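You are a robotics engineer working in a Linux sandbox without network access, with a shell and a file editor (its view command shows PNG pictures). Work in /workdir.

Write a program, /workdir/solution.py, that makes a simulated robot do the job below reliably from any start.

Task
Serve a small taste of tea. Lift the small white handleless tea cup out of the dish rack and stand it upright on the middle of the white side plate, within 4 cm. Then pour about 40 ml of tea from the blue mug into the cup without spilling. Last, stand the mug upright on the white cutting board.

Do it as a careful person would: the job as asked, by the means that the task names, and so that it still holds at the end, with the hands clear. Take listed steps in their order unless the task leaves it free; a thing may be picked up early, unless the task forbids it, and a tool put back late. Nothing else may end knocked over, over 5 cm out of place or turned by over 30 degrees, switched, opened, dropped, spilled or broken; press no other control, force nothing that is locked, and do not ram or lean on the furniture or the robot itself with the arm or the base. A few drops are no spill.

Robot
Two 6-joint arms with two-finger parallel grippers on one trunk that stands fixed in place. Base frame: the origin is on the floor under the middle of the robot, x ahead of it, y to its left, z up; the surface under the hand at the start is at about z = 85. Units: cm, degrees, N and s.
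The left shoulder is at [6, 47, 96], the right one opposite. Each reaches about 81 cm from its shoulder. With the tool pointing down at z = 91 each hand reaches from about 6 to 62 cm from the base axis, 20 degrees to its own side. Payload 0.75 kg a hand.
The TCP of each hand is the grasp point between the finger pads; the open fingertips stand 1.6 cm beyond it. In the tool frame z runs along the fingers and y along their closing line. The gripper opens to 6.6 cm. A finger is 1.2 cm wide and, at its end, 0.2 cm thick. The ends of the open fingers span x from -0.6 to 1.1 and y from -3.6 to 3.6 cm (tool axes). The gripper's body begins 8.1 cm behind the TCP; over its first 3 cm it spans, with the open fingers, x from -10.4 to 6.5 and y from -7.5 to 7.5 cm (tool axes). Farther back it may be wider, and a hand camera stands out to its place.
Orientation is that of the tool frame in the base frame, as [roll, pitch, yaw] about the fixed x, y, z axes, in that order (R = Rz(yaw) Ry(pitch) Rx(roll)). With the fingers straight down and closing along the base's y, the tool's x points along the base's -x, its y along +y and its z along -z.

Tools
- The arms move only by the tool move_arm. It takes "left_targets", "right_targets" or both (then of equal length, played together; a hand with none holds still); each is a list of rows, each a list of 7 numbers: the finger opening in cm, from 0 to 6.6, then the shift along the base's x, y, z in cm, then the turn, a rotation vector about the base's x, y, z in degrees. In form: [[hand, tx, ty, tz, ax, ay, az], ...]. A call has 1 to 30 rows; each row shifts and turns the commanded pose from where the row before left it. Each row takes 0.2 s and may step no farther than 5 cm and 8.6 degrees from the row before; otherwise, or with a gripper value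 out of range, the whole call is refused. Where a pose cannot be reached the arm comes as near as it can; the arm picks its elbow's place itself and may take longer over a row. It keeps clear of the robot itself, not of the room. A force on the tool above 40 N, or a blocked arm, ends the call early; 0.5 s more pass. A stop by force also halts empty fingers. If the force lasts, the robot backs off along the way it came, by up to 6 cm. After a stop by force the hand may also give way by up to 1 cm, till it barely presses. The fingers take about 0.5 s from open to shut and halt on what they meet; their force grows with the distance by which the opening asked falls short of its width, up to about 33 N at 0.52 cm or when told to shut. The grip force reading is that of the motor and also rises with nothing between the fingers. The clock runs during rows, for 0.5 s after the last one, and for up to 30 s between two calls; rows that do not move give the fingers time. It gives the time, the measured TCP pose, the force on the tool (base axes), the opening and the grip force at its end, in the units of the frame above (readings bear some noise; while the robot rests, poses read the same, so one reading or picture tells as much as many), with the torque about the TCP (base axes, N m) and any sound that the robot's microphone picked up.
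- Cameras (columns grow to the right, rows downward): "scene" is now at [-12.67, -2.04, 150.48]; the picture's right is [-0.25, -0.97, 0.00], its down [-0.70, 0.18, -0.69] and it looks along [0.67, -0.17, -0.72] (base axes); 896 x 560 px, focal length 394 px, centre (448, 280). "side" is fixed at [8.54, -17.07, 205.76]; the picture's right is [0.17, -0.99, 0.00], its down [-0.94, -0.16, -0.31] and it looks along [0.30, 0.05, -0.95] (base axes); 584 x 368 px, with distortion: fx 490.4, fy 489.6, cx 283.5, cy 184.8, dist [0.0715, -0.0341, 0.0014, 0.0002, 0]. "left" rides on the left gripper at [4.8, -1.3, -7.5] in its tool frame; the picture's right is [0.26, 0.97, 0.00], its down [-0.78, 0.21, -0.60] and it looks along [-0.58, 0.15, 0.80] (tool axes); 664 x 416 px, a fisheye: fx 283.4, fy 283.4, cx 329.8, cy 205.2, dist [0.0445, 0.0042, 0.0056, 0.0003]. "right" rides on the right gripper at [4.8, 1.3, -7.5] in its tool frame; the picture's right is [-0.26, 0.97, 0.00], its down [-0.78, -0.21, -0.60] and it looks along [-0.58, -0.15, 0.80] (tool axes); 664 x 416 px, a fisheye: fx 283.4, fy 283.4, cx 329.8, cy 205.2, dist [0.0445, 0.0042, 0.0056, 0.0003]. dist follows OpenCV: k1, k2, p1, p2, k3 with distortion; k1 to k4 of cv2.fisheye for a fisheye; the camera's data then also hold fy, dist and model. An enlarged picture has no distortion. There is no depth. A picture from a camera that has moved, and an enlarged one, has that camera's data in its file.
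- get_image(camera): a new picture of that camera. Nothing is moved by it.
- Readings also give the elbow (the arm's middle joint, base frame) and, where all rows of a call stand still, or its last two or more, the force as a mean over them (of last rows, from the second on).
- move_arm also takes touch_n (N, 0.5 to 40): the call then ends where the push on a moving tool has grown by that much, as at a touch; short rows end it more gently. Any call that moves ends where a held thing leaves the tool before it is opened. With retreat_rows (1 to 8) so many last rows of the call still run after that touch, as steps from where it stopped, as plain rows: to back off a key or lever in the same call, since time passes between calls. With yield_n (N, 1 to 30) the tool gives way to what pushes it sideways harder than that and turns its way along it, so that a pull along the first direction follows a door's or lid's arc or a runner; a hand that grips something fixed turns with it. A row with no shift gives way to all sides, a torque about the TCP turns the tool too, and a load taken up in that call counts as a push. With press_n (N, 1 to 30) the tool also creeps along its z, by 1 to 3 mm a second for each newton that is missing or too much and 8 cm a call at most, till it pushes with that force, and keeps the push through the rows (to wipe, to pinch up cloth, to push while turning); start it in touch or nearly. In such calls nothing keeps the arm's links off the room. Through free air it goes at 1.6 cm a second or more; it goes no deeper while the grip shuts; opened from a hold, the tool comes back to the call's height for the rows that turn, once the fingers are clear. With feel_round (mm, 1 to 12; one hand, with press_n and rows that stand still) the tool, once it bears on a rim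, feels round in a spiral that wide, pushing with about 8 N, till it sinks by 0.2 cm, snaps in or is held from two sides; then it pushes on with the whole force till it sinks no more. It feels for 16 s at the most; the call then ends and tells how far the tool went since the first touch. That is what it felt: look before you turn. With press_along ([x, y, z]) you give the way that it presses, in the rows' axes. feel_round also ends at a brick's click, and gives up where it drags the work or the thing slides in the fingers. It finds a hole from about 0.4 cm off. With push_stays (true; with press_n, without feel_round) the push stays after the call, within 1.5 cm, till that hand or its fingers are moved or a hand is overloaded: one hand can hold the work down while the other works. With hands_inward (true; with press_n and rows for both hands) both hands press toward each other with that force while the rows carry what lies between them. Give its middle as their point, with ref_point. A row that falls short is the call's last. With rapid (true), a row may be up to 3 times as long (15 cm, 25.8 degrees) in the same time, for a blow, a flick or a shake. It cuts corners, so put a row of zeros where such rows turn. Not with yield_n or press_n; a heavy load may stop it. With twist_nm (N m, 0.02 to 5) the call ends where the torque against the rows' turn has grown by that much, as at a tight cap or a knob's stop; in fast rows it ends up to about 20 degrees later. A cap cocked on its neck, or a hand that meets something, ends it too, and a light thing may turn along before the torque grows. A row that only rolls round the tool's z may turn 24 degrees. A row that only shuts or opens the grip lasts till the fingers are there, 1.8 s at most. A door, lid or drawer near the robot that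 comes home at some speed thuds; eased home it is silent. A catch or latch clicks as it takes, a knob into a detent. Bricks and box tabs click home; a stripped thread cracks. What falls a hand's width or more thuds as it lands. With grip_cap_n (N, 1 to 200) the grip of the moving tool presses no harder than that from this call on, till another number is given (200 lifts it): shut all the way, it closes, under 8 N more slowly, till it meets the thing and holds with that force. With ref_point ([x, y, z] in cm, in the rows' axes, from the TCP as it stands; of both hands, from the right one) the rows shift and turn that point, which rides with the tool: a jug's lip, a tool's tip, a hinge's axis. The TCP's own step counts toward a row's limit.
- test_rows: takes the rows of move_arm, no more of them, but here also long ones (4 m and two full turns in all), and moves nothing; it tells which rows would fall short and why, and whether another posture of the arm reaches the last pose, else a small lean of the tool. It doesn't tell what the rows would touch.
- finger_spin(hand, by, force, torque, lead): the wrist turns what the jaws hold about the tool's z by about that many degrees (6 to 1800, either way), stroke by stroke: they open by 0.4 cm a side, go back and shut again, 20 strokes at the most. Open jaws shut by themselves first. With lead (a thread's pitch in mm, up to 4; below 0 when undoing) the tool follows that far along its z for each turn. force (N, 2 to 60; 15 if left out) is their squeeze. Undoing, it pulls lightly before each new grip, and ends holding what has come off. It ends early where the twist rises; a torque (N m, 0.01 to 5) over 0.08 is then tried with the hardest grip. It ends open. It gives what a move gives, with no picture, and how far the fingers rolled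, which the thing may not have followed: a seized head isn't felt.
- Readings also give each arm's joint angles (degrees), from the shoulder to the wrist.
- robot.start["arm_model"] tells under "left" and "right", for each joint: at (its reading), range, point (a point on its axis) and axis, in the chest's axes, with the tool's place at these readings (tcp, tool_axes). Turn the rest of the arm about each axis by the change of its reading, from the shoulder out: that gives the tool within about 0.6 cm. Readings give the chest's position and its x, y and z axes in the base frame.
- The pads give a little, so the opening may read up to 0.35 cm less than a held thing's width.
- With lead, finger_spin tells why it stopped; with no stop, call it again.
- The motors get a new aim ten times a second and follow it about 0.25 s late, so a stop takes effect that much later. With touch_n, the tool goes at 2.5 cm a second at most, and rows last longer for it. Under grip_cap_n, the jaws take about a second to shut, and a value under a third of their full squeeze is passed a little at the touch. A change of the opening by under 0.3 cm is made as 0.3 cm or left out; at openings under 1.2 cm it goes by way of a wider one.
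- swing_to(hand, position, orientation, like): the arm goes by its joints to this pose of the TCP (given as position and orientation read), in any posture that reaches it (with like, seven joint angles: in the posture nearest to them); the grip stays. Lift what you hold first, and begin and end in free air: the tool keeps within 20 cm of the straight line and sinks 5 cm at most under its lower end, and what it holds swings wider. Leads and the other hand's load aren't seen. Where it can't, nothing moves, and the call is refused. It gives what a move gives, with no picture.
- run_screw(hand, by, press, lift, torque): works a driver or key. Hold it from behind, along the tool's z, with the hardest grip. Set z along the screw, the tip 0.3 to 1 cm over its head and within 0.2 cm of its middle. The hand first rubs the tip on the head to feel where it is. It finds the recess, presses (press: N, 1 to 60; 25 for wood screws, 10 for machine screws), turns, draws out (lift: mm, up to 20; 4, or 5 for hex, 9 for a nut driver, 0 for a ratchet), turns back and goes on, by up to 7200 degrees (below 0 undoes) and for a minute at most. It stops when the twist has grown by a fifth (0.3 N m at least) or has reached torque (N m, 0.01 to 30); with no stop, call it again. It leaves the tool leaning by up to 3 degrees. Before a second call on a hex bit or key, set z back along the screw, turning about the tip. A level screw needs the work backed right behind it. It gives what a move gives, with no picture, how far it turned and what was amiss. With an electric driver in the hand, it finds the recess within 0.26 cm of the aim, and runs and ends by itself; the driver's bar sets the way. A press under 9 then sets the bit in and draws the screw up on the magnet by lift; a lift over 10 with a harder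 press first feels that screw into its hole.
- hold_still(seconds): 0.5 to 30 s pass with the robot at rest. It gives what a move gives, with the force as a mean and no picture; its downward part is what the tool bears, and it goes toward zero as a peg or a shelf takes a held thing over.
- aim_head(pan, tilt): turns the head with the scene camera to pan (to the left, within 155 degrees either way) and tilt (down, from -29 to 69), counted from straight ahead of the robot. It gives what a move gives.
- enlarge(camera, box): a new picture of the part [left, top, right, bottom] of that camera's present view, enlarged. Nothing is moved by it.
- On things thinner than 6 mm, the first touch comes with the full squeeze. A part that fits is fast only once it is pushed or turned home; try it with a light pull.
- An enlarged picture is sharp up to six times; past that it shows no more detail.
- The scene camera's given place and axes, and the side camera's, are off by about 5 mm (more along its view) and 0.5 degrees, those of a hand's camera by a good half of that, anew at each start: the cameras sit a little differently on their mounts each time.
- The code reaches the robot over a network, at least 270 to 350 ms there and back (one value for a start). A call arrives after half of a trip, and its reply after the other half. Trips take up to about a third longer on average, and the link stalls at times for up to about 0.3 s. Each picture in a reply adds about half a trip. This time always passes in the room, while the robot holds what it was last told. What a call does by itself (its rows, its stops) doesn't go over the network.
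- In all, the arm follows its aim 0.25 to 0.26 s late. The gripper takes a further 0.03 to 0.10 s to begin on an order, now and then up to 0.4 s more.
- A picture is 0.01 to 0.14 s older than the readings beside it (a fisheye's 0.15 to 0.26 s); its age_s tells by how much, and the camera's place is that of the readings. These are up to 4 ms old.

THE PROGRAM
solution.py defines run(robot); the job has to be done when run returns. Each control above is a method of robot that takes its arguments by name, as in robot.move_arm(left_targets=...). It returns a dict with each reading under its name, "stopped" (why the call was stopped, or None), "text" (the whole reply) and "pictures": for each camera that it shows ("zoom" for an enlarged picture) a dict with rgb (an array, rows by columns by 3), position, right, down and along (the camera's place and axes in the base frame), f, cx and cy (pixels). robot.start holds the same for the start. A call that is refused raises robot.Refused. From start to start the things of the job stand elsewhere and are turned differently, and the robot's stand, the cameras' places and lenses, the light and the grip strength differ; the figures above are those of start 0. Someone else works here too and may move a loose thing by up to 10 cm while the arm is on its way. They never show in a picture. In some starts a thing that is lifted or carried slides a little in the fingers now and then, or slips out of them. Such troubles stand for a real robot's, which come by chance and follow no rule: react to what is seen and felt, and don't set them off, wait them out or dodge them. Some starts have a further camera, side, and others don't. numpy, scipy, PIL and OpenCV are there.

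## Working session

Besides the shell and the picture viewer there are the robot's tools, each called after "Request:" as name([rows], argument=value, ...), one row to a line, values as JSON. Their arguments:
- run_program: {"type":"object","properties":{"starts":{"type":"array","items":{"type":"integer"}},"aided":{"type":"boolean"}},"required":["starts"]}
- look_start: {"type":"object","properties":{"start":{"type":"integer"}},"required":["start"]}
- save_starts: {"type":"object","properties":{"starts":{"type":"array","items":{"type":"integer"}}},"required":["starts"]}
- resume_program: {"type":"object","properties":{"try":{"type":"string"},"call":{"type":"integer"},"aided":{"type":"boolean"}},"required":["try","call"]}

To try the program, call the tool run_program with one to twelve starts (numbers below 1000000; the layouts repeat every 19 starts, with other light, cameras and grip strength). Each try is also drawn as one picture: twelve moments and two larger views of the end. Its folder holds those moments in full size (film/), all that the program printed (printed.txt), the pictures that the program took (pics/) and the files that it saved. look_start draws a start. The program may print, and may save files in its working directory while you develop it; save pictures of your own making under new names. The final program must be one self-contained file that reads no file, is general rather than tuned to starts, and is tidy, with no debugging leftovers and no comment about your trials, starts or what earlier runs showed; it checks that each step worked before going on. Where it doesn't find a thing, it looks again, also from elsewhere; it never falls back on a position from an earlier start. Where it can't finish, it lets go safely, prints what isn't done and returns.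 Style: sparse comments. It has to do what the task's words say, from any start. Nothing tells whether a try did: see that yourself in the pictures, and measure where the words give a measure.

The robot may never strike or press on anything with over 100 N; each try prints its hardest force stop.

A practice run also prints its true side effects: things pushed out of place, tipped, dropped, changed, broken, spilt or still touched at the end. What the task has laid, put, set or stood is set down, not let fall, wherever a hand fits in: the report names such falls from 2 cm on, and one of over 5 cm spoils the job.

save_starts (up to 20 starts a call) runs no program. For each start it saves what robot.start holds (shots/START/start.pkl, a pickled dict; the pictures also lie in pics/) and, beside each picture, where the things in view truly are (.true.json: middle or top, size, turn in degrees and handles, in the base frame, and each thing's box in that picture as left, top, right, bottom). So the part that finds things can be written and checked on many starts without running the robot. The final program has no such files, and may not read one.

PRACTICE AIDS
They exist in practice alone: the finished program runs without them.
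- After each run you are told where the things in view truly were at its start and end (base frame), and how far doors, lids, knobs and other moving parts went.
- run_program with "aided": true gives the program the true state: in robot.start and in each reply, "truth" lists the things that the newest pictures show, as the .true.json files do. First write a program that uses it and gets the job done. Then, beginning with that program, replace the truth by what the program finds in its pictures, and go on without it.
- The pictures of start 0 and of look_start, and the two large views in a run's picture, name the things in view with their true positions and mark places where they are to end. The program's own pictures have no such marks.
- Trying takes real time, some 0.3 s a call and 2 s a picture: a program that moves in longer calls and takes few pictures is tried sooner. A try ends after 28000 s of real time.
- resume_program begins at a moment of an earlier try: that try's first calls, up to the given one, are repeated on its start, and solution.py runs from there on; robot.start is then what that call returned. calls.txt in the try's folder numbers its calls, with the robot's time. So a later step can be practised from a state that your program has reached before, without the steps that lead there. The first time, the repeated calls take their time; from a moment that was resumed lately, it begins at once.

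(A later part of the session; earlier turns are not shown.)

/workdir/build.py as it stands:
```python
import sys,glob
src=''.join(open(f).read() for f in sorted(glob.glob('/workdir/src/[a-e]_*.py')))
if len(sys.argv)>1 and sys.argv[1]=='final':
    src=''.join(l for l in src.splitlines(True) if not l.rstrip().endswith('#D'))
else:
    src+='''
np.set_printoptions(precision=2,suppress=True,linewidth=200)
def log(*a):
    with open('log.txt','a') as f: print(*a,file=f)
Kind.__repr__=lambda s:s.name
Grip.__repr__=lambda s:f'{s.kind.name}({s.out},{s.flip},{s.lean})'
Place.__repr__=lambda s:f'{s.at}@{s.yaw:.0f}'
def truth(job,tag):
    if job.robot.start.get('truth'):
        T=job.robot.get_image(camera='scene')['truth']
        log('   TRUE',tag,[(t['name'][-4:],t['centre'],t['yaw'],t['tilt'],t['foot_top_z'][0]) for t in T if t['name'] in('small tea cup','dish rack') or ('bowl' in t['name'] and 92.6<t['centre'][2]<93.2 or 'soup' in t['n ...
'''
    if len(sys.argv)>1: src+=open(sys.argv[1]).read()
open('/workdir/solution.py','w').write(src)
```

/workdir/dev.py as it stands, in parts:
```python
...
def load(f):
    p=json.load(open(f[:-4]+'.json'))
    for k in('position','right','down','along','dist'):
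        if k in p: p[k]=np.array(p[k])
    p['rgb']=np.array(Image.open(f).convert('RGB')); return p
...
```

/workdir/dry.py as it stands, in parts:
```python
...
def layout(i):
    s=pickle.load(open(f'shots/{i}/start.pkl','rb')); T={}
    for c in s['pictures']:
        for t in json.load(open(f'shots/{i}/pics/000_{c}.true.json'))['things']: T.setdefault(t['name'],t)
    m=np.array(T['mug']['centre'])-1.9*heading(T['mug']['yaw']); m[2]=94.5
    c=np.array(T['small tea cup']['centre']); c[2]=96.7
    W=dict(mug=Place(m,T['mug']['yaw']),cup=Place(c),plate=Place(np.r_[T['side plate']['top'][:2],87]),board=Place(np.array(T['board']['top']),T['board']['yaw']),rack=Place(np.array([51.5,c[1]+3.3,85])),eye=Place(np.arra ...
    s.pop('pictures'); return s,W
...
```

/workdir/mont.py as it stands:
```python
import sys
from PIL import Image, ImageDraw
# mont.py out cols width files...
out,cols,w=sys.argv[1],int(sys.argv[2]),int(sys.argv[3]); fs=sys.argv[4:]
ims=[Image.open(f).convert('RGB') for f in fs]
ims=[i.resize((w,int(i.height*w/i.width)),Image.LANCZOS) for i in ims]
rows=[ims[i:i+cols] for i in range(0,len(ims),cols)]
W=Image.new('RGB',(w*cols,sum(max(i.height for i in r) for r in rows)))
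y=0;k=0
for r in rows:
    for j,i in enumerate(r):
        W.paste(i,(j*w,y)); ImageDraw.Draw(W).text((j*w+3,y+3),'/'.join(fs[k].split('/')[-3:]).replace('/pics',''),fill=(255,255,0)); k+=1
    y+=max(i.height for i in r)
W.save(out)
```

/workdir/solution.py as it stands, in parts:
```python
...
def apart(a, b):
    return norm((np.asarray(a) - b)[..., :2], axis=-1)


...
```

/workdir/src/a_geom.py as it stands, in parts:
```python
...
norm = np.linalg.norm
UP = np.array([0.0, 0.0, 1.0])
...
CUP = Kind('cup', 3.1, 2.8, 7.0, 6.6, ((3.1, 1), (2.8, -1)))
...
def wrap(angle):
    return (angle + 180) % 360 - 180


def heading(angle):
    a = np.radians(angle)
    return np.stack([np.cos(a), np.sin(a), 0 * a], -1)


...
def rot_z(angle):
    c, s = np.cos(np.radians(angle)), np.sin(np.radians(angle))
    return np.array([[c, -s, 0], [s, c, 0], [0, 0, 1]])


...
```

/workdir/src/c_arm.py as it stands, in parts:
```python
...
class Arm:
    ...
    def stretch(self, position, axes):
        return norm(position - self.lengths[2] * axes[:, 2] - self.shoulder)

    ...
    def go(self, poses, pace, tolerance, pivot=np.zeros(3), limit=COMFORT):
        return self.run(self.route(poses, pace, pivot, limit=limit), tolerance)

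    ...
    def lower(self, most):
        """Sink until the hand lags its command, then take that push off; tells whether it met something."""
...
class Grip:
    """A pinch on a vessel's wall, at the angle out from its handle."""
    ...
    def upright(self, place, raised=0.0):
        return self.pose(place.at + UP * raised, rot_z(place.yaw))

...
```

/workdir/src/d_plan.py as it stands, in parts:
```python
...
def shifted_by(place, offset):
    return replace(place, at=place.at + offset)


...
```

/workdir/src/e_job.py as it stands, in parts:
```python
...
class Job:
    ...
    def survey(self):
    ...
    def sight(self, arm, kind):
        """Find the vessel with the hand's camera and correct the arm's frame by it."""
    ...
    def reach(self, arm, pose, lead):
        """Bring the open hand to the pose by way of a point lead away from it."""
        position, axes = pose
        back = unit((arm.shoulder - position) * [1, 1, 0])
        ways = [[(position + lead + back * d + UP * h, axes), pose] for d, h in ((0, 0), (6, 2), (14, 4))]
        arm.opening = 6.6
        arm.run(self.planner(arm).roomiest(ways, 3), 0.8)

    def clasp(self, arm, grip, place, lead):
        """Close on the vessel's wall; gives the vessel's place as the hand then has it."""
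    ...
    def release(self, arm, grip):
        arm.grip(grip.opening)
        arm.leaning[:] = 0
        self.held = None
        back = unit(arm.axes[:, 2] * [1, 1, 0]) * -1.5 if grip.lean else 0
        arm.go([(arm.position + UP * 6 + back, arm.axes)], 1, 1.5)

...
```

```bash
cd /workdir && grep -B32 -A22 SETBACK runs/024_start7/log.txt | grep -v "^   plate\|^   board\|^   rack" | cut -c1-150 | sed -n '1,60p' | grep -v "mug"; ls runs/024_start7/pics | grep png | head -32 | tr '\n' ' '; echo; ls runs/024_start12/pics | grep png | tail -14 | tr '\n' ' '; echo;  ls runs/024_start1/pics | grep png | sed -n 20,36p | tr '\n' ' '
```

```text
   gap 0.66 [0.07 0.04 0.38]
right at [ 56.51  -2.4  103.88] miss [-0.09 -0.04 -0.16] corr 2 q [41 38 48  1 48 -1] gap 0.35 t 28.3
   TRUE lifted [(' cup', [59.4, -3.0, 101.6], -62.0, 26, 96.8), ('rack', [63.0, 0.8, 106.0], -90.0, 0, 85.0), ('bowl', [60.2, 6.5, 97.8], -90.0, 0, 95
right at [ 44.74  -2.17 104.05] miss [ 0.12 -0.04 -0.04] corr 0 q [51 21 75 -9 43 14] gap 0.35 t 32.5
   TRUE drawn [(' cup', [47.6, -2.9, 102.0], -62.0, 23, 97.3), ('rack', [63.0, 0.8, 106.0], -90.0, 0, 85.0), ('bowl', [60.2, 6.5, 97.8], -90.0, 0, 95.
carry cup(132,1,42) 21.2 [30.17  0.   92.  ]@15
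right at [27.56  1.25 93.39] miss [ 0.16  0.07 -0.36] corr 0 q [ 69  16 105 -24  20  31] gap 0.35 t 37.6
   sunk 0.36 [27.56  1.32 93.03]
   sunk 0.31 [27.55  1.26 92.72]
   sunk 0.39 [27.56  1.29 92.33]
   sunk 0.3 [27.55  1.22 92.03]
   sunk 0.32 [27.56  1.26 91.71]
   sunk 0.35 [27.56  1.15 91.36]
   sunk 0.04 [27.54  1.25 91.32]
   sunk 0.01 [27.56  1.27 91.31]
   sunk 0.02 [27.54  1.3  91.29]
   sunk 0.02 [27.56  1.4  91.27]
right at [26.63 -0.22 95.81] miss [0.04 0.22 1.26] corr 0 q [ 69  11 105 -18  26  27] gap 2.15 t 56.4
right at [ 24.94 -48.52 112.25] miss [ 0.04  0.02 -0.24] corr 0 q [ -5 -31 106   0 104  -5] gap 2.15 t 60.9
   examine cup [30.17  0.   92.  ] [31.36  2.49 92.83] 0.97
STEP the cup on the middle of the plate
transfer [(np.float64(0.9), (30, 1)), (np.float64(20.9), (240, -1))]
left at [34.52  3.81 95.63] miss [-0.02  0.17  0.17] corr 0 q [-56  34  60   0  86   4] gap 6.59 t 77.2
   sight cup [ 1.2  -2.79  0.58] [-0.1  -2.22 57.26] 0.16
SETBACK the cup is not where it was
left at [ 25.07  48.59 112.16] miss [-0.09 -0.09 -0.15] corr 0 q [  4 -30 106   0 104   5] gap 6.59 t 82.7
   examine cup [31.99  2.53 92.  ] [32.47  3.04 92.39] 0.18
   cup search 0.28 [57.7 13.4 96.7]
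   cup search 0.23 [34.2 -2.  92.3]
   cup search 0.91 [34.3 -2.5 92.3]
   examine cup [34.3 -2.5 92. ] [34.07 -2.56 92.63] 0.98
STEP the cup on the middle of the plate
transfer [(np.float64(1.9), (120, -1)), (np.float64(20.9), (180, 1))]
left at [33.19 -0.17 96.05] miss [-0.07  0.1  -0.25] corr 0 q [-60  38  51   0  87  90] gap 6.59 t 104.5
   sight cup [-0.71  0.37 -0.02] [-1.67 -1.5  57.26] 0.85
   offset [-0.83  0.27  0.02]
left at [32.35  0.16 94.27] miss [-0.06  0.04 -0.05] corr 1 q [-61  40  52   0  88  89] gap 2.61 t 107.8
left at [32.12  0.24 89.74] miss [ 0.17 -0.04  0.08] corr 0 q [-61  40  60   0  80  89] gap 2.61 t 110.3
   gap 0.23 [-0.18  0.03 -0.13]
left at [32.14  0.13 93.74] miss [-0.03  0.1  -0.05] corr 1 q [-61  40  54   0  87  90] gap 0.23 t 115.8
   held [-0.06 -0.31 -0.15] [ -2.29  -0.38 -57.25] 0.4 0.23
carry cup(120,-1,0.0) 0.9 [38.75 17.5  92.6 ]@20
000_left.png 000_right.png 000_scene.png 000_side.png 005_scene.png 006_zoom.png 007_zoom.png 008_zoom.png 011_right.png 021_scene.png 023_scene.png 025_scene.png 045_scene.png 046_zoom.png 047_zoom.png 050_left.png 054_scene.png 055_zoom.png 056_zoom.png 057_zoom.png 058_zoom.png 059_zoom.png 060_zoom.png 063_left.png 071_left.png 074_scene.png 075_left.png 094_scene.png 095_zoom.png 096_zoom.png 099_right.png 106_right.png 
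120_left.png 121_zoom.png 125_zoom.png 131_scene.png 132_left.png 149_scene.png 150_zoom.png 151_zoom.png 153_right.png 160_right.png 165_right.png 179_scene.png 180_zoom.png 181_zoom.png 
086_scene.png 087_zoom.png 088_zoom.png 091_left.png 098_left.png 102_scene.png 103_zoom.png 105_zoom.png 106_left.png 110_scene.png 111_left.png 130_scene.png 131_zoom.png 132_zoom.png 134_left.png 142_left.png 146_scene.png 
```

```bash
cd /workdir && python3 mont.py pics/m.png 2 700 runs/024_start12/pics/160_right.png runs/024_start12/pics/165_right.png runs/024_start1/pics/105_zoom.png runs/024_start7/pics/025_scene.png; sed -n 152,172p runs/024_start12/calls.txt | tr '\n' ';'; grep -h "held" runs/024*/log.txt | cut -c1-70 | awk '{print}' | head -70 | sed 's/ \+/ /g' | paste - -
```

```text
152 283.4 s enlarge;153 284.0 s enlarge; held [ 0.38 -0.05 -0.15] [ 0.22 -0.59 -57.3 ] 0.63 0.39	 held [ 0.48 -0.07 -0.15] [ 1.7 -0.07 -57.27] 0.5 0.39
 held [ 0.24 -0.18 -0.43] [ 1.15 -0.65 -57.28] 0.38 0.4	 held [ 0.14 -0.31 -0.43] [ 1.12 -1.21 -57.28] 0.47 0.4
 held [ 0.21 -0.2 -0.42] [ 1.17 -1.29 -57.27] 0.5 0.41	 held [0.11 0.02 0.18] [ 0.94 1.21 -57.28] 0.49 0.48
 held [ 0.03 -0.13 0.2 ] [ 0.85 0.55 -57.29] 0.53 0.48 tilt read	 held [ 0.05 -0.18 0.22] [ 0.83 0.5 -57.29] 0.47 0.48 tilt read
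 held [ 0.09 -0.53 -0.26] [ 2.51 4.68 -57.05] 0.39 0.49 tilt read	 held [ 0.14 -0.01 0.37] [ -0.54 1.85 -57.27] 0.46 0.49
 held [ 0.24 0.01 -0.05] [ 1.08 -2.08 -57.25] 0.49 0.45	 held [0.22 0.01 0.04] [ 0.37 -1.31 -57.28] 0.55 0.44
 held [ 0.25 -0.02 -0.02] [ -1.38 0.16 -57.28] 0.45 0.34	 held [ 0.25 -0.04 0.03] [ -1.43 -0.33 -57.28] 0.37 0.31
 held [ 0.17 -0.03 0.14] [ 0.23 1.66 -57.28] 0.47 0.44	 held [ 0.23 -0.12 0.83] [ -3.11 2.01 -57.18] 0.52 0.34 tilt read
 held [ 0.22 -0.15 0.81] [ -2.74 1.54 -57.21] 0.48 0.34 tilt read	 held [ 0.23 -0.19 1.44] [ -5.75 1.61 -56.99] 0.52 0.34
 held [ 0.83 0.18 -0.25] [ 2.99 2.12 -57.18] 0.51 0.42	 held [ 0.8 0.22 -0.21] [ 2.64 3.26 -57.15] 0.46 0.42
 held [ 0.14 -0.22 0.42] [ -1.8 -1.07 -57.26] 0.53 0.36	 held [ 0. -0.22 0.55] [ -1.29 -1.53 -57.27] 0.44 0.36
 held [0.13 0.08 0.09] [ -3.57 2.21 -57.15] 0.44 0.47	 held [ 0.05 -0.1 0.2 ] [ -2.22 0.79 -57.25] 0.45 0.43 tilt read
 held [ 0.14 -0.07 0.28] [ -3. 0.68 -57.22] 0.44 0.43 tilt read	 held [ 0.1 -0.07 0.23] [ -3.05 0.46 -57.22] 0.47 0.4 tilt read 
 held [0.13 0.04 0.33] [ -1.54 1.02 -57.27] 0.48 0.36	 held [ 0.19 -0.09 0.03] [ 1.34 -0.81 -57.28] 0.46 0.36
 held [0.23 0.04 2.63] [ 6.19 -4.57 -56.78] 0.36 0.36	 held [-0.09 -0.35 -0.15] [ -0.15 -3.47 -57.19] 0.51 0.37
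 held [ 0.06 -0.26 -0.05] [ -0.14 -0.7 -57.3 ] 0.36 0.34	 held [ 0.29 0.15 -0.13] [ 2.64 0.8 -57.23] 0.5 0.37
 held [0.27 0.09 0.05] [ 3.13 0.81 -57.21] 0.45 0.37	 held [-0.29 0.05 -0.28] [ -2.95 0.67 -57.22] 0.36 0.5
 held [-0.1 0.24 -0.04] [ -1.88 -0.01 -57.27] 0.53 0.5 tilt read 	 held [-0.16 0.18 0.02] [ -2.22 -0.27 -57.26] 0.51 0.5 tilt read 
 held [-0.37 0.16 -0.01] [ -1.14 1.02 -57.28] 0.5 0.5	 held [ 0.19 0.14 -0.02] [ -1.1 0.45 -57.29] 0.49 0.37
 held [0.23 0.1 0.03] [ -2.47 -0.11 -57.25] 0.57 0.37	 held [ 0.08 -0.07 -0.15] [ -0.59 0.45 -57.3 ] 0.46 0.35
 held [ 0.06 -0.12 -0.1 ] [ -0.53 0.32 -57.3 ] 0.38 0.35	 held [-0.01 0.08 -0.46] [ 2.84 0.35 -57.23] 0.47 0.46
 held [-0.05 0.1 -0.31] [ 2.07 -0.97 -57.25] 0.45 0.46	 held [ 0.22 0.14 -0.08] [ -0.58 -0.12 -57.3 ] 0.4 0.35
 held [ 0.31 -0.02 -0.01] [ -0.42 0.21 -57.3 ] 0.45 0.35 tilt read	 held [0.32 0.02 0.11] [ -1.89 -0.52 -57.27] 0.53 0.35 tilt read 59
 held [0.33 0. 0.09] [ -1.99 -0.81 -57.26] 0.52 0.35 tilt read 59	 held [ 0.33 -0.05 0.08] [ -2.35 -0.36 -57.25] 0.53 0.37
 held [-0.24 0.05 -0.04] [ 1.7 -1.05 -57.27] 0.48 0.5	 held [-0.28 0.06 -0. ] [ 1.73 -0.41 -57.27] 0.53 0.5
 held [-0.06 -0.31 -0.15] [ -2.29 -0.38 -57.25] 0.4 0.23	 held [ 0.17 -0.43 -0.27] [ -2.47 3.64 -57.13] 0.28 0.23
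 held [ 0.32 -0.09 -0.01] [ 1.96 -0.45 -57.26] 0.5 0.55	 held [ 0.29 -0.08 0.06] [ 1.39 -0.32 -57.28] 0.53 0.55
 held [-0.07 -0.12 0.06] [ -2.06 1.16 -57.25] 0.44 0.43	 held [-0.07 0.04 -0.03] [ -2.05 0.49 -57.26] 0.51 0.39 tilt read
 held [-0.08 0.08 -0. ] [ -2.08 0.43 -57.26] 0.49 0.39 tilt read	 held [-0.01 0.15 0.01] [ -2.23 0.11 -57.26] 0.47 0.35 tilt read
 held [0.04 0.07 0.2 ] [ -2.07 0.78 -57.26] 0.47 0.35	 held [-0.03 0.12 0.04] [ -4.93 1.65 -57.06] 0.62 0.47
 held [0.02 0.14 0.1 ] [ -5.27 1.77 -57.03] 0.52 0.47	
```

View /workdir/pics/m.png

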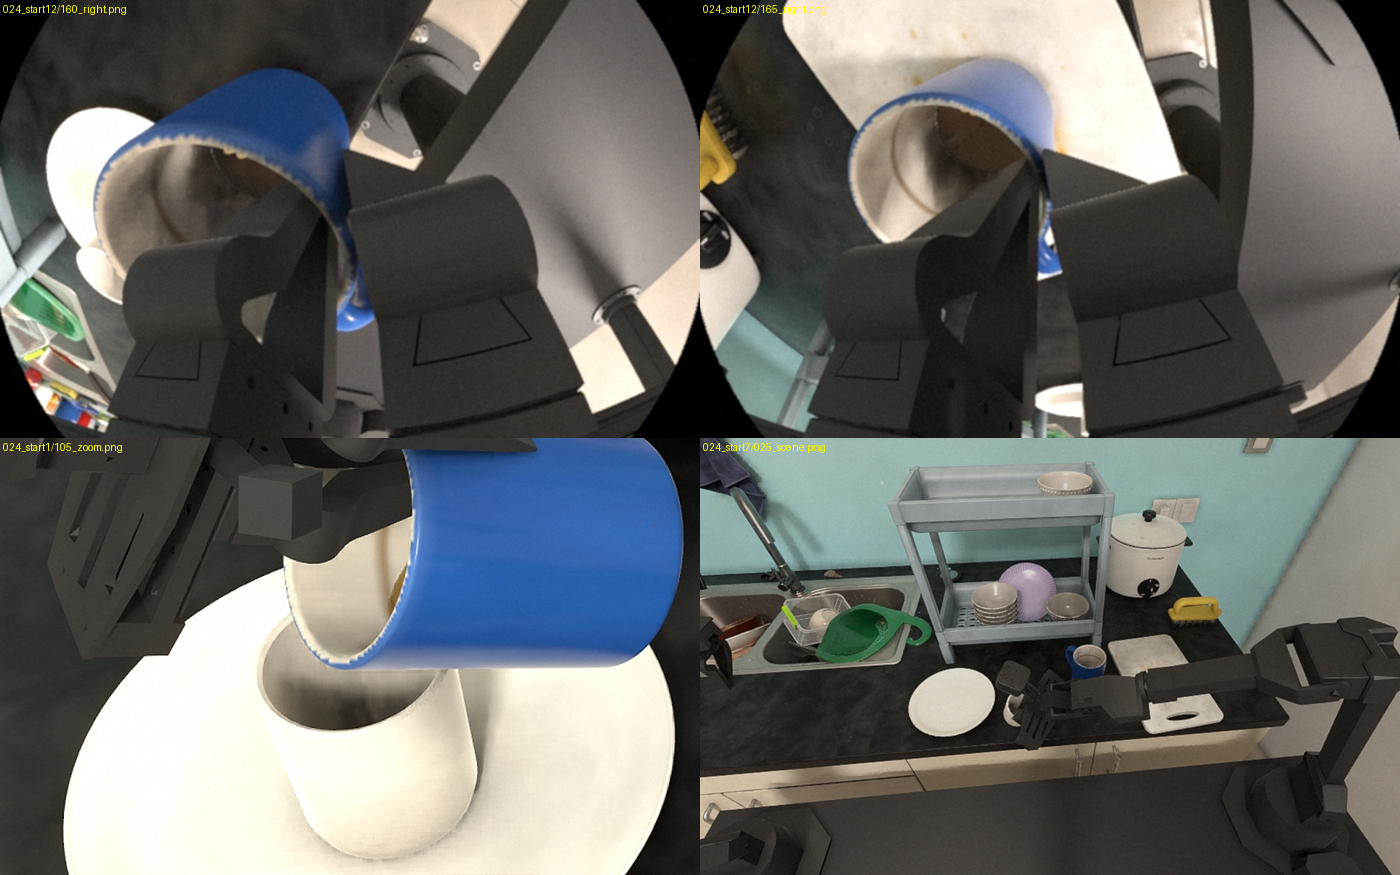

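```bash
cd /workdir && cat > x3.py <<'E'

PAR=[2.5,.4,1.0,2.2]
def _pt(s): return heading(s.out)*PAR[0]+heading(s.out-90)*PAR[1]-UP*(PAR[2]-(s.lean-42)*.037) if s.lean else np.zeros(3)
Grip.point=property(_pt); Grip.opening=property(lambda s:PAR[3])
def run(robot):
    job=Job(robot); job.survey(); arm=job.right; slant=42
    def cup():
        t=[t for t in robot.get_image(camera='right')['truth'] if t['name']=='small tea cup']
        t=t or [t for t in robot.get_image(camera='scene')['truth'] if t['name']=='small tea cup']
        return t[0]
    sets=[(2.5,.4,1,2.2),(2.1,.4,1.5,3),(2.5,.9,1.2,2.2),(2.1,.9,1.5,3),(2.5,0,1,2.2),(2.1,.5,1.1,3)]
    sets=sets[int(arm.reading['right_position'][0]*100)%6:]+sets
    for k,par in enumerate(sets[:6]):
        PAR[:]=par
        def slanted(place):
            for lean in range(42,59):
                grip=Grip(CUP,slant+90,1,lean)
                if arm.stretch(*grip.upright(place))<Arm.REACH: return grip
        place=shifted_by(job.world['cup'],arm.offset)
        look=place.at+UP*4.5-heading(slant)*4,slanted(place).axes
        if k==0: job.reach(arm,look,UP*2-heading(0)*10)
        else: arm.opening=6.6; arm.go([look],1,.8)
        c0=cup()
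        try: place=job.sight(arm,CUP)
        except Setback: place=job.sight(arm,CUP)
        off=place.at-np.array(c0['centre'])-UP*3.5
        grip=slanted(place)
        try: p2=job.clasp(arm,grip,place,UP*3.5-heading(slant)*1.2)
        except Setback: log('RES',par,'blocked'); continue
        g0=arm.gap; c1=cup()
        arm.go([grip.upright(p2,1.5),grip.upright(shifted_by(p2,-heading(slant)*.6),3.5)],.8,.4,grip.foot,Arm.REACH-.6)
        c2=cup(); rel=(arm.position-off-c2['centre'])@rot_z(slant)
        log('RES',par,'L',grip.lean,'dz',round(p2.at[2]-place.at[2],2),'gap',g0,arm.gap,'tilt',c1['tilt'],c2['tilt'],'yaw',wrap(c2['yaw']-c0['yaw']),'tcp-centre',rel.round(1),'d',round(norm(rel[[0,2]]),1))
        arm.go([grip.upright(p2,1)],.6,.4,grip.foot,Arm.REACH); arm.lower(2.5); job.release(arm,grip)
E
python3 build.py x3.py
```

```text
(no output)
```

Request:
run_program(starts=[7,11,12,0,15,20], aided=true)

```text
start 7: the program ran to its end; ended at 196 s after 136 calls; force stops 0; side effects: none; picture: runs/025_start7/film.png
truly, at the start (base frame, cm): small tea cup middle [58.0, -2.8, 93.2], turned -90.0 degrees; side plate top [37.8, 17.5, 85.6], turned -84.0 degrees; mug middle [42.9, -14.4, 89.7], turned 36.0 degrees; board top [40.8, -34.4, 86.1], turned -174.0 degrees; beaded rice bowl middle [62.1, -11.3, 123.6], turned -60.0 degrees; dish rack middle [63.0, 0.8, 106.0], turned -90.0 degrees; plastic board middle [40.8, -34.4, 85.5], turned -174.0 degrees; beaded rice bowl middle [60.3, -12.8, 92.8], turned -90.0 degrees; side plate middle [37.8, 17.5, 86.0], turned -84.0 degrees; cream soup bowl middle [60.2, 6.5, 97.8], turned -90.0 degrees; cream soup bowl middle [60.2, 6.4, 96.4], turned -90.0 degrees
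truly, at the end (base frame, cm): small tea cup middle [61.1, -1.9, 93.8], turned -20.0 degrees; side plate top [37.8, 17.5, 85.6], turned -84.0 degrees; mug middle [42.9, -14.4, 89.7], turned 36.0 degrees; board top [40.8, -34.4, 86.1], turned -174.0 degrees; dish rack middle [62.9, 0.7, 106.0], turned -90.0 degrees; cream soup bowl middle [60.5, 7.0, 97.8], turned -83.0 degrees; cream soup bowl middle [60.5, 6.9, 96.4], turned -83.0 degrees; cream soup bowl middle [60.5, 7.0, 95.1], turned -83.0 degrees; cream soup bowl middle [60.4, 6.8, 93.7], turned -84.0 degrees; cream soup bowl middle [60.3, 6.8, 92.4], turned -85.0 degrees; patterned side plate middle [68.9, -2.1, 94.5], turned -99.0 degrees; beaded rice bowl middle [60.2, -12.8, 92.8], turned -90.0 degrees; beaded rice bowl middle [62.0, -11.3, 123.6], turned -60.0 degrees; side plate middle [37.8, 17.5, 86.0], turned -84.0 degrees; plastic board middle [40.8, -34.4, 85.5], turned -174.0 degrees; rice cooker heat dial middle [73.3, -41.0, 90.2], turned to 210.0 degrees (shut 210.0, open 0.0)
truly, parts that move: rice cooker heat dial turns from 210 (shut) to 0 (open) degrees: 210 at the start, 210 to 210 on the way, 210 at the end

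start 11: the program crashed; ended at 116 s after 80 calls; force stops 0; side effects: none; picture: runs/025_start11/film.png
truly, at the start (base frame, cm): small tea cup middle [58.0, -2.8, 93.2], turned -90.0 degrees; side plate top [37.2, 24.9, 85.6], turned 154.0 degrees; mug middle [34.2, 2.6, 89.7], turned 149.0 degrees; board top [34.7, -33.7, 86.1], turned 86.0 degrees; beaded rice bowl middle [62.1, -11.3, 123.6], turned -60.0 degrees; side plate middle [37.2, 24.9, 86.0], turned 154.0 degrees; dish rack middle [63.0, 0.8, 106.0], turned -90.0 degrees; cream soup bowl middle [60.2, 6.5, 97.8], turned -90.0 degrees; cream soup bowl middle [60.2, 6.4, 96.4], turned -90.0 degrees; cream soup bowl middle [60.2, 6.5, 95.1], turned -90.0 degrees; plastic board middle [34.7, -33.7, 85.5], turned 86.0 degrees; cream soup bowl middle [60.3, 6.5, 93.7], turned -90.0 degrees; cream soup bowl middle [60.3, 6.5, 92.4], turned -90.0 degrees; beaded rice bowl middle [60.3, -12.8, 92.8], turned -90.0 degrees
truly, at the end (base frame, cm): small tea cup middle [60.6, -2.0, 93.9], turned -36.0 degrees; side plate top [37.2, 24.9, 85.6], turned 154.0 degrees; mug middle [34.2, 2.6, 89.7], turned 149.0 degrees; board top [34.7, -33.7, 86.1], turned 86.0 degrees; dish rack middle [62.9, 0.8, 106.0], turned -90.0 degrees; beaded rice bowl middle [60.2, -12.8, 92.8], turned -90.0 degrees; cream soup bowl middle [60.2, 6.7, 97.8], turned -89.0 degrees; cream soup bowl middle [60.2, 6.6, 96.4], turned -89.0 degrees; cream soup bowl middle [60.2, 6.6, 95.1], turned -89.0 degrees; cream soup bowl middle [60.2, 6.6, 93.7], turned -88.0 degrees; patterned side plate middle [69.0, -2.0, 94.5], turned -99.0 degrees; cream soup bowl middle [60.2, 6.7, 92.4], turned -89.0 degrees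; beaded rice bowl middle [62.0, -11.3, 123.6], turned -60.0 degrees; side plate middle [37.2, 24.9, 86.0], turned 154.0 degrees; plastic board middle [34.7, -33.7, 85.5], turned 86.0 degrees; rice cooker heat dial middle [73.3, -41.0, 90.2], turned to 210.0 degrees (shut 210.0, open 0.0)
truly, parts that move: rice cooker heat dial turns from 210 (shut) to 0 (open) degrees: 210 at the start, 210 to 210 on the way, 210 at the end
Traceback (most recent call last):
  File "solution.py", line 1241, in run
    try: place=job.sight(arm,CUP)
               ~~~~~~~~~^^^^^^^^^
  File "solution.py", line 910, in sight
    raise Setback(f'the {kind.name} is not where it was')
<run_path>.Setback: the cup is not where it was

During handling of the above exception, another exception occurred:

Traceback (most recent call last):
  File "solution.py", line 1242, in run
    except Setback: place=job.sight(arm,CUP)
                          ~~~~~~~~~^^^^^^^^^
  File "solution.py", line 910, in sight
    raise Setback(f'the {kind.name} is not where it was')
<run_path>.Setback: the cup is not where it was

start 12: the program crashed; ended at 192 s after 134 calls; force stops 0; side effects: none; picture: runs/025_start12/film.png
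truly, at the start (base frame, cm): small tea cup middle [58.0, -2.8, 93.2], turned -90.0 degrees; side plate top [40.4, 10.7, 85.6], turned -89.0 degrees; mug middle [36.5, -7.6, 89.7], turned 73.0 degrees; board top [36.0, -38.7, 86.1], turned 101.0 degrees; beaded rice bowl middle [62.1, -11.3, 123.6], turned -60.0 degrees; plastic board middle [36.0, -38.7, 85.5], turned 101.0 degrees; dish rack middle [63.0, 0.7, 106.0], turned -90.0 degrees; beaded rice bowl middle [60.3, -12.8, 92.8], turned -90.0 degrees; cream soup bowl middle [60.2, 6.5, 97.8], turned -90.0 degrees; side plate middle [40.4, 10.7, 86.0], turned -89.0 degrees; cream soup bowl middle [60.2, 6.4, 96.4], turned -90.0 degrees
truly, at the end (base frame, cm): small tea cup middle [60.3, -2.0, 93.7], turned -62.0 degrees; side plate top [40.4, 10.7, 85.6], turned -89.0 degrees; mug middle [36.5, -7.6, 89.7], turned 73.0 degrees; board top [36.0, -38.7, 86.1], turned 101.0 degrees; beaded rice bowl middle [60.3, -12.9, 92.8], turned -90.0 degrees; dish rack middle [63.0, 0.8, 106.0], turned -90.0 degrees; cream soup bowl middle [60.2, 6.7, 97.8], turned -87.0 degrees; cream soup bowl middle [60.2, 6.7, 96.4], turned -87.0 degrees; cream soup bowl middle [60.2, 6.7, 95.1], turned -87.0 degrees; cream soup bowl middle [60.2, 6.7, 93.7], turned -87.0 degrees; patterned side plate middle [68.9, -2.0, 94.5], turned -99.0 degrees; cream soup bowl middle [60.2, 6.7, 92.4], turned -86.0 degrees; beaded rice bowl middle [62.1, -11.3, 123.6], turned -60.0 degrees; side plate middle [40.4, 10.7, 86.0], turned -89.0 degrees; rice cooker heat dial middle [73.3, -41.0, 90.2], turned to 210.0 degrees (shut 210.0, open 0.0); plastic board middle [36.0, -38.7, 85.5], turned 101.0 degrees
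truly, parts that move: rice cooker heat dial turns from 210 (shut) to 0 (open) degrees: 210 at the start, 210 to 210 on the way, 210 at the end
Traceback (most recent call last):
  File "solution.py", line 1241, in run
    try: place=job.sight(arm,CUP)
               ~~~~~~~~~^^^^^^^^^
  File "solution.py", line 910, in sight
    raise Setback(f'the {kind.name} is not where it was')
<run_path>.Setback: the cup is not where it was

During handling of the above exception, another exception occurred:

Traceback (most recent call last):
  File "solution.py", line 1242, in run
    except Setback: place=job.sight(arm,CUP)
                          ~~~~~~~~~^^^^^^^^^
  File "solution.py", line 910, in sight
    raise Setback(f'the {kind.name} is not where it was')
<run_path>.Setback: the cup is not where it was

start 0: the program ran to its end; ended at 215 s after 139 calls; force stops 0; side effects: none; picture: runs/025_start0/film.png
truly, at the start (base frame, cm): small tea cup middle [58.0, -7.8, 93.2], turned -90.0 degrees; side plate top [35.0, 9.1, 85.6], turned 176.0 degrees; mug middle [32.2, -12.5, 89.7], turned 132.0 degrees; board top [38.1, -39.7, 86.1], turned -94.0 degrees; beaded rice bowl middle [62.1, -16.3, 123.6], turned -60.0 degrees; plastic board middle [38.1, -39.7, 85.5], turned -94.0 degrees; dish rack middle [63.0, -4.3, 106.0], turned -90.0 degrees; beaded rice bowl middle [60.3, -17.8, 92.8], turned -90.0 degrees
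truly, at the end (base frame, cm): small tea cup middle [59.7, -6.8, 93.5], turned -26.0 degrees; side plate top [35.0, 9.1, 85.6], turned 176.0 degrees; mug middle [32.2, -12.5, 89.7], turned 132.0 degrees; board top [38.1, -39.7, 86.1], turned -94.0 degrees; dish rack middle [63.0, -4.3, 106.0], turned -90.0 degrees; cream soup bowl middle [60.1, 1.8, 97.8], turned -76.0 degrees; cream soup bowl middle [60.1, 1.9, 96.4], turned -77.0 degrees; cream soup bowl middle [60.1, 1.8, 95.1], turned -79.0 degrees; cream soup bowl middle [60.1, 2.1, 93.7], turned -79.0 degrees; cream soup bowl middle [60.1, 2.2, 92.4], turned -77.0 degrees; patterned side plate middle [68.6, -7.1, 94.3], turned -100.0 degrees; beaded rice bowl middle [60.3, -17.9, 92.8], turned -90.0 degrees; beaded rice bowl middle [62.1, -16.3, 123.6], turned -60.0 degrees; side plate middle [35.0, 9.1, 86.0], turned 176.0 degrees; plastic board middle [38.1, -39.7, 85.5], turned -94.0 degrees; rice cooker heat dial middle [73.3, -46.0, 90.2], turned to 210.0 degrees (shut 210.0, open 0.0)
truly, parts that move: rice cooker heat dial turns from 210 (shut) to 0 (open) degrees: 210 at the start, 210 to 210 on the way, 210 at the end

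start 15: the program ran to its end; ended at 232 s after 159 calls; force stops 0; side effects: none; picture: runs/025_start15/film.png
truly, at the start (base frame, cm): small tea cup middle [58.0, 2.2, 93.2], turned -90.0 degrees; side plate top [36.7, 22.1, 85.6], turned 9.0 degrees; mug middle [39.5, -6.3, 89.7], turned 179.0 degrees; board top [39.8, -36.2, 86.1], turned 37.0 degrees; side plate middle [36.7, 22.1, 86.0], turned 9.0 degrees; dish rack middle [63.0, 5.8, 106.0], turned -90.0 degrees; beaded rice bowl middle [62.1, -6.3, 123.6], turned -60.0 degrees; cream soup bowl middle [60.2, 11.5, 97.8], turned -90.0 degrees; cream soup bowl middle [60.2, 11.4, 96.4], turned -90.0 degrees; cream soup bowl middle [60.2, 11.5, 95.1], turned -90.0 degrees; cream soup bowl middle [60.3, 11.5, 93.7], turned -90.0 degrees; plastic board middle [39.8, -36.2, 85.5], turned 37.0 degrees; cream soup bowl middle [60.3, 11.5, 92.4], turned -90.0 degrees; beaded rice bowl middle [60.3, -7.8, 92.8], turned -90.0 degrees
truly, at the end (base frame, cm): small tea cup middle [58.6, 4.9, 93.6], turned 38.0 degrees; side plate top [36.7, 22.1, 85.6], turned 9.0 degrees; mug middle [39.5, -6.3, 89.7], turned 179.0 degrees; board top [39.8, -36.2, 86.1], turned 37.0 degrees; dish rack middle [63.0, 5.8, 106.0], turned -90.0 degrees; cream soup bowl middle [60.8, 13.6, 97.8], turned -78.0 degrees; cream soup bowl middle [60.9, 13.6, 96.4], turned -78.0 degrees; cream soup bowl middle [60.8, 13.6, 95.1], turned -78.0 degrees; cream soup bowl middle [60.9, 13.6, 93.7], turned -78.0 degrees; cream soup bowl middle [60.7, 13.4, 92.4], turned -79.0 degrees; patterned side plate middle [67.3, 2.4, 93.4], turned -105.0 degrees; beaded rice bowl middle [59.4, -8.3, 92.8], turned -82.0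 degrees; beaded rice bowl middle [62.1, -6.3, 123.6], turned -60.0 degrees; side plate middle [36.7, 22.1, 86.0], turned 9.0 degrees
truly, parts that move: rice cooker heat dial turns from 210 (shut) to 0 (open) degrees: 210 at the start, 210 to 210 on the way, 210 at the end

start 20: the program ran to its end; ended at 219 s after 147 calls; force stops 0; side effects: none; picture: runs/025_start20/film.png
truly, at the start (base frame, cm): small tea cup middle [58.0, -2.8, 93.2], turned -90.0 degrees; side plate top [37.9, 15.4, 85.6], turned 179.0 degrees; mug middle [38.6, -3.5, 89.7], turned 166.0 degrees; board top [37.0, -31.0, 86.1], turned -90.0 degrees; beaded rice bowl middle [62.1, -11.3, 123.6], turned -60.0 degrees; side plate middle [37.9, 15.4, 86.0], turned 179.0 degrees; plastic board middle [37.0, -31.0, 85.5], turned -90.0 degrees; dish rack middle [63.0, 0.7, 106.0], turned -90.0 degrees; cream soup bowl middle [60.2, 6.5, 97.8], turned -90.0 degrees; cream soup bowl middle [60.2, 6.4, 96.4], turned -90.0 degrees; beaded rice bowl middle [60.3, -12.8, 92.8], turned -90.0 degrees; cream soup bowl middle [60.2, 6.5, 95.1], turned -90.0 degrees; cream soup bowl middle [60.3, 6.5, 93.7], turned -90.0 degrees; cream soup bowl middle [60.3, 6.5, 92.4], turned -90.0 degrees
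truly, at the end (base frame, cm): small tea cup middle [59.4, -2.0, 93.6], turned 42.0 degrees; side plate top [37.9, 15.4, 85.6], turned 179.0 degrees; mug middle [38.6, -3.5, 89.7], turned 166.0 degrees; board top [37.0, -31.0, 86.1], turned -90.0 degrees; dish rack middle [63.0, 0.8, 106.0], turned -90.0 degrees; cream soup bowl middle [60.2, 6.6, 97.8], turned -89.0 degrees; cream soup bowl middle [60.2, 6.6, 96.4], turned -89.0 degrees; cream soup bowl middle [60.2, 6.6, 95.1], turned -89.0 degrees; cream soup bowl middle [60.2, 6.6, 93.7], turned -89.0 degrees; cream soup bowl middle [60.2, 6.7, 92.4], turned -89.0 degrees; patterned side plate middle [69.0, -2.0, 94.5], turned -99.0 degrees; beaded rice bowl middle [60.3, -12.8, 92.8], turned -90.0 degrees; beaded rice bowl middle [62.1, -11.3, 123.6], turned -60.0 degrees; side plate middle [37.9, 15.4, 86.0], turned 179.0 degrees; plastic board middle [37.0, -31.0, 85.5], turned -90.0 degrees; rice cooker heat dial middle [73.3, -41.0, 90.2], turned to 210.0 degrees (shut 210.0, open 0.0)
truly, parts that move: rice cooker heat dial turns from 210 (shut) to 0 (open) degrees: 210 at the start, 210 to 210 on the way, 210 at the end
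```

```bash
cd /workdir && grep RES runs/025*/log.txt | sed 's/runs.025_start//; s/.log.txt:RES//' | awk '{print $2,$3,$4,$5,$0}' | sort | cut -d' ' -f5-
```

```text
0 (2.1, 0.4, 1.5, 3) L 42 dz 0.29 gap 1.15 0.52 tilt 3 16 yaw 13.0 tcp-centre [-0.2  2.5  2.2] d 2.2
12 (2.1, 0.4, 1.5, 3) L 42 dz 0.45 gap 0.47 0.43 tilt 28 30 yaw -4.0 tcp-centre [1.7 2.4 2.2] d 2.8
15 (2.1, 0.4, 1.5, 3) L 54 dz 1.06 gap 0.9 0.84 tilt 12 16 yaw -1.0 tcp-centre [0.5 2.  3.4] d 3.4
20 (2.1, 0.4, 1.5, 3) L 42 dz 0.46 gap 0.88 0.55 tilt 10 20 yaw 12.0 tcp-centre [-0.1  2.8  2.2] d 2.2
7 (2.1, 0.4, 1.5, 3) L 43 dz 0.33 gap 0.78 0.59 tilt 16 20 yaw 1.0 tcp-centre [0.3 2.2 2.4] d 2.4
0 (2.1, 0.5, 1.1, 3) L 42 dz 0.25 gap 0.91 0.7 tilt 2 6 yaw 3.0 tcp-centre [0.3 2.7 2.5] d 2.5
12 (2.1, 0.5, 1.1, 3) L 42 dz 0.33 gap 0.61 0.54 tilt 23 28 yaw 3.0 tcp-centre [1.  2.1 2.3] d 2.5
15 (2.1, 0.5, 1.1, 3) L 54 dz 0.19 gap 0.84 0.65 tilt 16 19 yaw 1.0 tcp-centre [0.7 2.1 3. ] d 3.1
20 (2.1, 0.5, 1.1, 3) L 42 dz 0.1 gap 0.9 0.65 tilt 9 16 yaw 3.0 tcp-centre [0.4 2.5 2.4] d 2.5
7 (2.1, 0.5, 1.1, 3) L 42 dz 0.15 gap 0.55 0.43 tilt 18 20 yaw 17.0 tcp-centre [-0.5  2.8  2.3] d 2.3
0 (2.1, 0.9, 1.5, 3) L 42 dz 0.46 gap 0.98 0.74 tilt 9 11 yaw 4.0 tcp-centre [1.  2.1 2.4] d 2.6
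11 (2.1, 0.9, 1.5, 3) L 42 dz 0.59 gap 1.35 0.6 tilt 2 16 yaw 19.0 tcp-centre [-0.1  3.1  2.4] d 2.4
12 (2.1, 0.9, 1.5, 3) L 42 dz 0.7 gap 1.22 0.5 tilt 2 19 yaw 24.0 tcp-centre [-0.4  2.5  2.6] d 2.7
15 (2.1, 0.9, 1.5, 3) L 58 dz 1.15 gap 0.93 0.59 tilt 14 25 yaw 8.0 tcp-centre [0.1 1.7 3.5] d 3.5
20 (2.1, 0.9, 1.5, 3) L 42 dz 0.48 gap 1.02 0.68 tilt 6 14 yaw 12.0 tcp-centre [0.2 3.  2.1] d 2.2
7 (2.1, 0.9, 1.5, 3) L 42 dz 0.83 gap 0.62 0.43 tilt 15 18 yaw 33.0 tcp-centre [-1.   3.3  2.3] d 2.5
0 (2.5, 0, 1, 2.2) L 42 dz 0.29 gap 0.8 0.6 tilt 3 7 yaw -2.0 tcp-centre [0.1 2.5 2.9] d 2.9
11 (2.5, 0, 1, 2.2) L 42 dz 0.43 gap 0.73 0.73 tilt 14 15 yaw -2.0 tcp-centre [0.7 2.3 2.6] d 2.7
12 (2.5, 0, 1, 2.2) L 42 dz 0.3 gap 0.68 0.47 tilt 20 27 yaw -9.0 tcp-centre [0.7 2.7 2.7] d 2.8
15 (2.5, 0, 1, 2.2) L 55 dz 0.92 gap 0.65 0.53 tilt 11 14 yaw -7.0 tcp-centre [0.  2.2 4. ] d 4.0
20 (2.5, 0, 1, 2.2) L 42 dz 0.4 gap 0.8 0.55 tilt 7 13 yaw 4.0 tcp-centre [-0.1  2.7  2.8] d 2.8
7 (2.5, 0, 1, 2.2) L 42 dz 0.21 gap 0.82 0.55 tilt 15 17 yaw 4.0 tcp-centre [0.2 2.6 2.8] d 2.8
0 (2.5, 0.4, 1, 2.2) L 42 dz 0.16 gap 0.87 0.85 tilt 2 3 yaw -3.0 tcp-centre [0.5 2.4 2.6] d 2.6
12 (2.5, 0.4, 1, 2.2) L 42 dz 0.73 gap 0.5 0.4 tilt 19 22 yaw -8.0 tcp-centre [1.  2.1 3.1] d 3.2
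15 (2.5, 0.4, 1, 2.2) L 51 dz 0.56 gap 0.9 0.4 tilt 6 21 yaw 23.0 tcp-centre [-1.2  2.8  3. ] d 3.3
20 (2.5, 0.4, 1, 2.2) L 42 dz 0.21 gap 0.8 0.5 tilt 10 19 yaw 5.0 tcp-centre [0.3 2.6 2.7] d 2.7
7 (2.5, 0.4, 1, 2.2) L 42 dz 0.58 gap 0.62 0.55 tilt 15 15 yaw 1.0 tcp-centre [0.2 2.1 3.3] d 3.3
0 (2.5, 0.9, 1.2, 2.2) L 42 dz 0.29 gap 0.96 0.43 tilt 2 16 yaw 18.0 tcp-centre [-0.5  2.7  2.7] d 2.8
11 (2.5, 0.9, 1.2, 2.2) L 42 dz 0.78 gap 0.96 0.75 tilt 3 8 yaw 6.0 tcp-centre [0.6 3.2 2.8] d 2.8
15 (2.5, 0.9, 1.2, 2.2) L 55 dz 0.85 gap 0.9 0.5 tilt 10 19 yaw 3.0 tcp-centre [0.3 2.6 3.6] d 3.6
20 (2.5, 0.9, 1.2, 2.2) L 42 dz 0.48 gap 0.8 0.75 tilt 7 9 yaw 7.0 tcp-centre [0.3 2.9 2.5] d 2.5
7 (2.5, 0.9, 1.2, 2.2) blocked
```

```bash
cd /workdir && for s in 15 34 1 7 11; do grep -A5 "^carry mug.* 95.6" runs/024_start$s/log.txt | grep "board\|plate" | tr '\n' ' '; echo; done; cat > tv6.py <<'E'
import numpy as np, dev, json
from solution import *
from dry0 import layout
for i in range(19):
    s,W=layout(i); out=[]
    for cam in ('right',):
        pic=dev.load(f'shots/{i}/pics/000_{cam}.png')
        for n,f in (('plate',find_plate),('board',find_board),('rack',find_rack),('mug',find_mug)):
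            sc,p=f(pic); out.append(f'{n} {sc:.2f} {apart(p.at,W[n].at):.1f}')
    print(i,np.round(pic['position']),' | '.join(out))
E
sed -n '1,15p' dry.py | grep -v "^VERB\|^S.log" > dry0.py; tail -3 dry0.py; python3 tv6.py
```

```text
   plate 1.0 [36.   22.75 87.  ]@0    board 0.73 [ 39.  -34.   86.1]@35 
   plate 1.0 [36.75 22.   87.  ]@0    board 0.75 [ 40.  -36.   86.1]@35 
   plate 1.0 [36.75 15.5  87.  ]@0    board 0.8 [ 35.5 -30.   86.1]@90 
   plate 1.0 [38.75 17.5  87.  ]@0    board 0.76 [ 41.  -35.   86.1]@5 
   plate 1.0 [36.  24.5 87. ]@0    board 0.67 [ 34.  -33.   86.1]@85 
    W=dict(mug=Place(m,T['mug']['yaw']),cup=Place(c),plate=Place(np.r_[T['side plate']['top'][:2],87]),board=Place(np.array(T['board']['top']),T['board']['yaw']),rack=Place(np.array([51.5,c[1]+3.3,85])),eye=Place(np.array([-12.5,0,150.5])))
    s.pop('pictures'); return s,W
class R:Traceback (most recent call last):
  File "/workdir/tv6.py", line 3, in <module>
    from dry0 import layout
  File "/workdir/dry0.py", line 13
    class R:
            ^
IndentationError: expected an indented block after class definition on line 13
```

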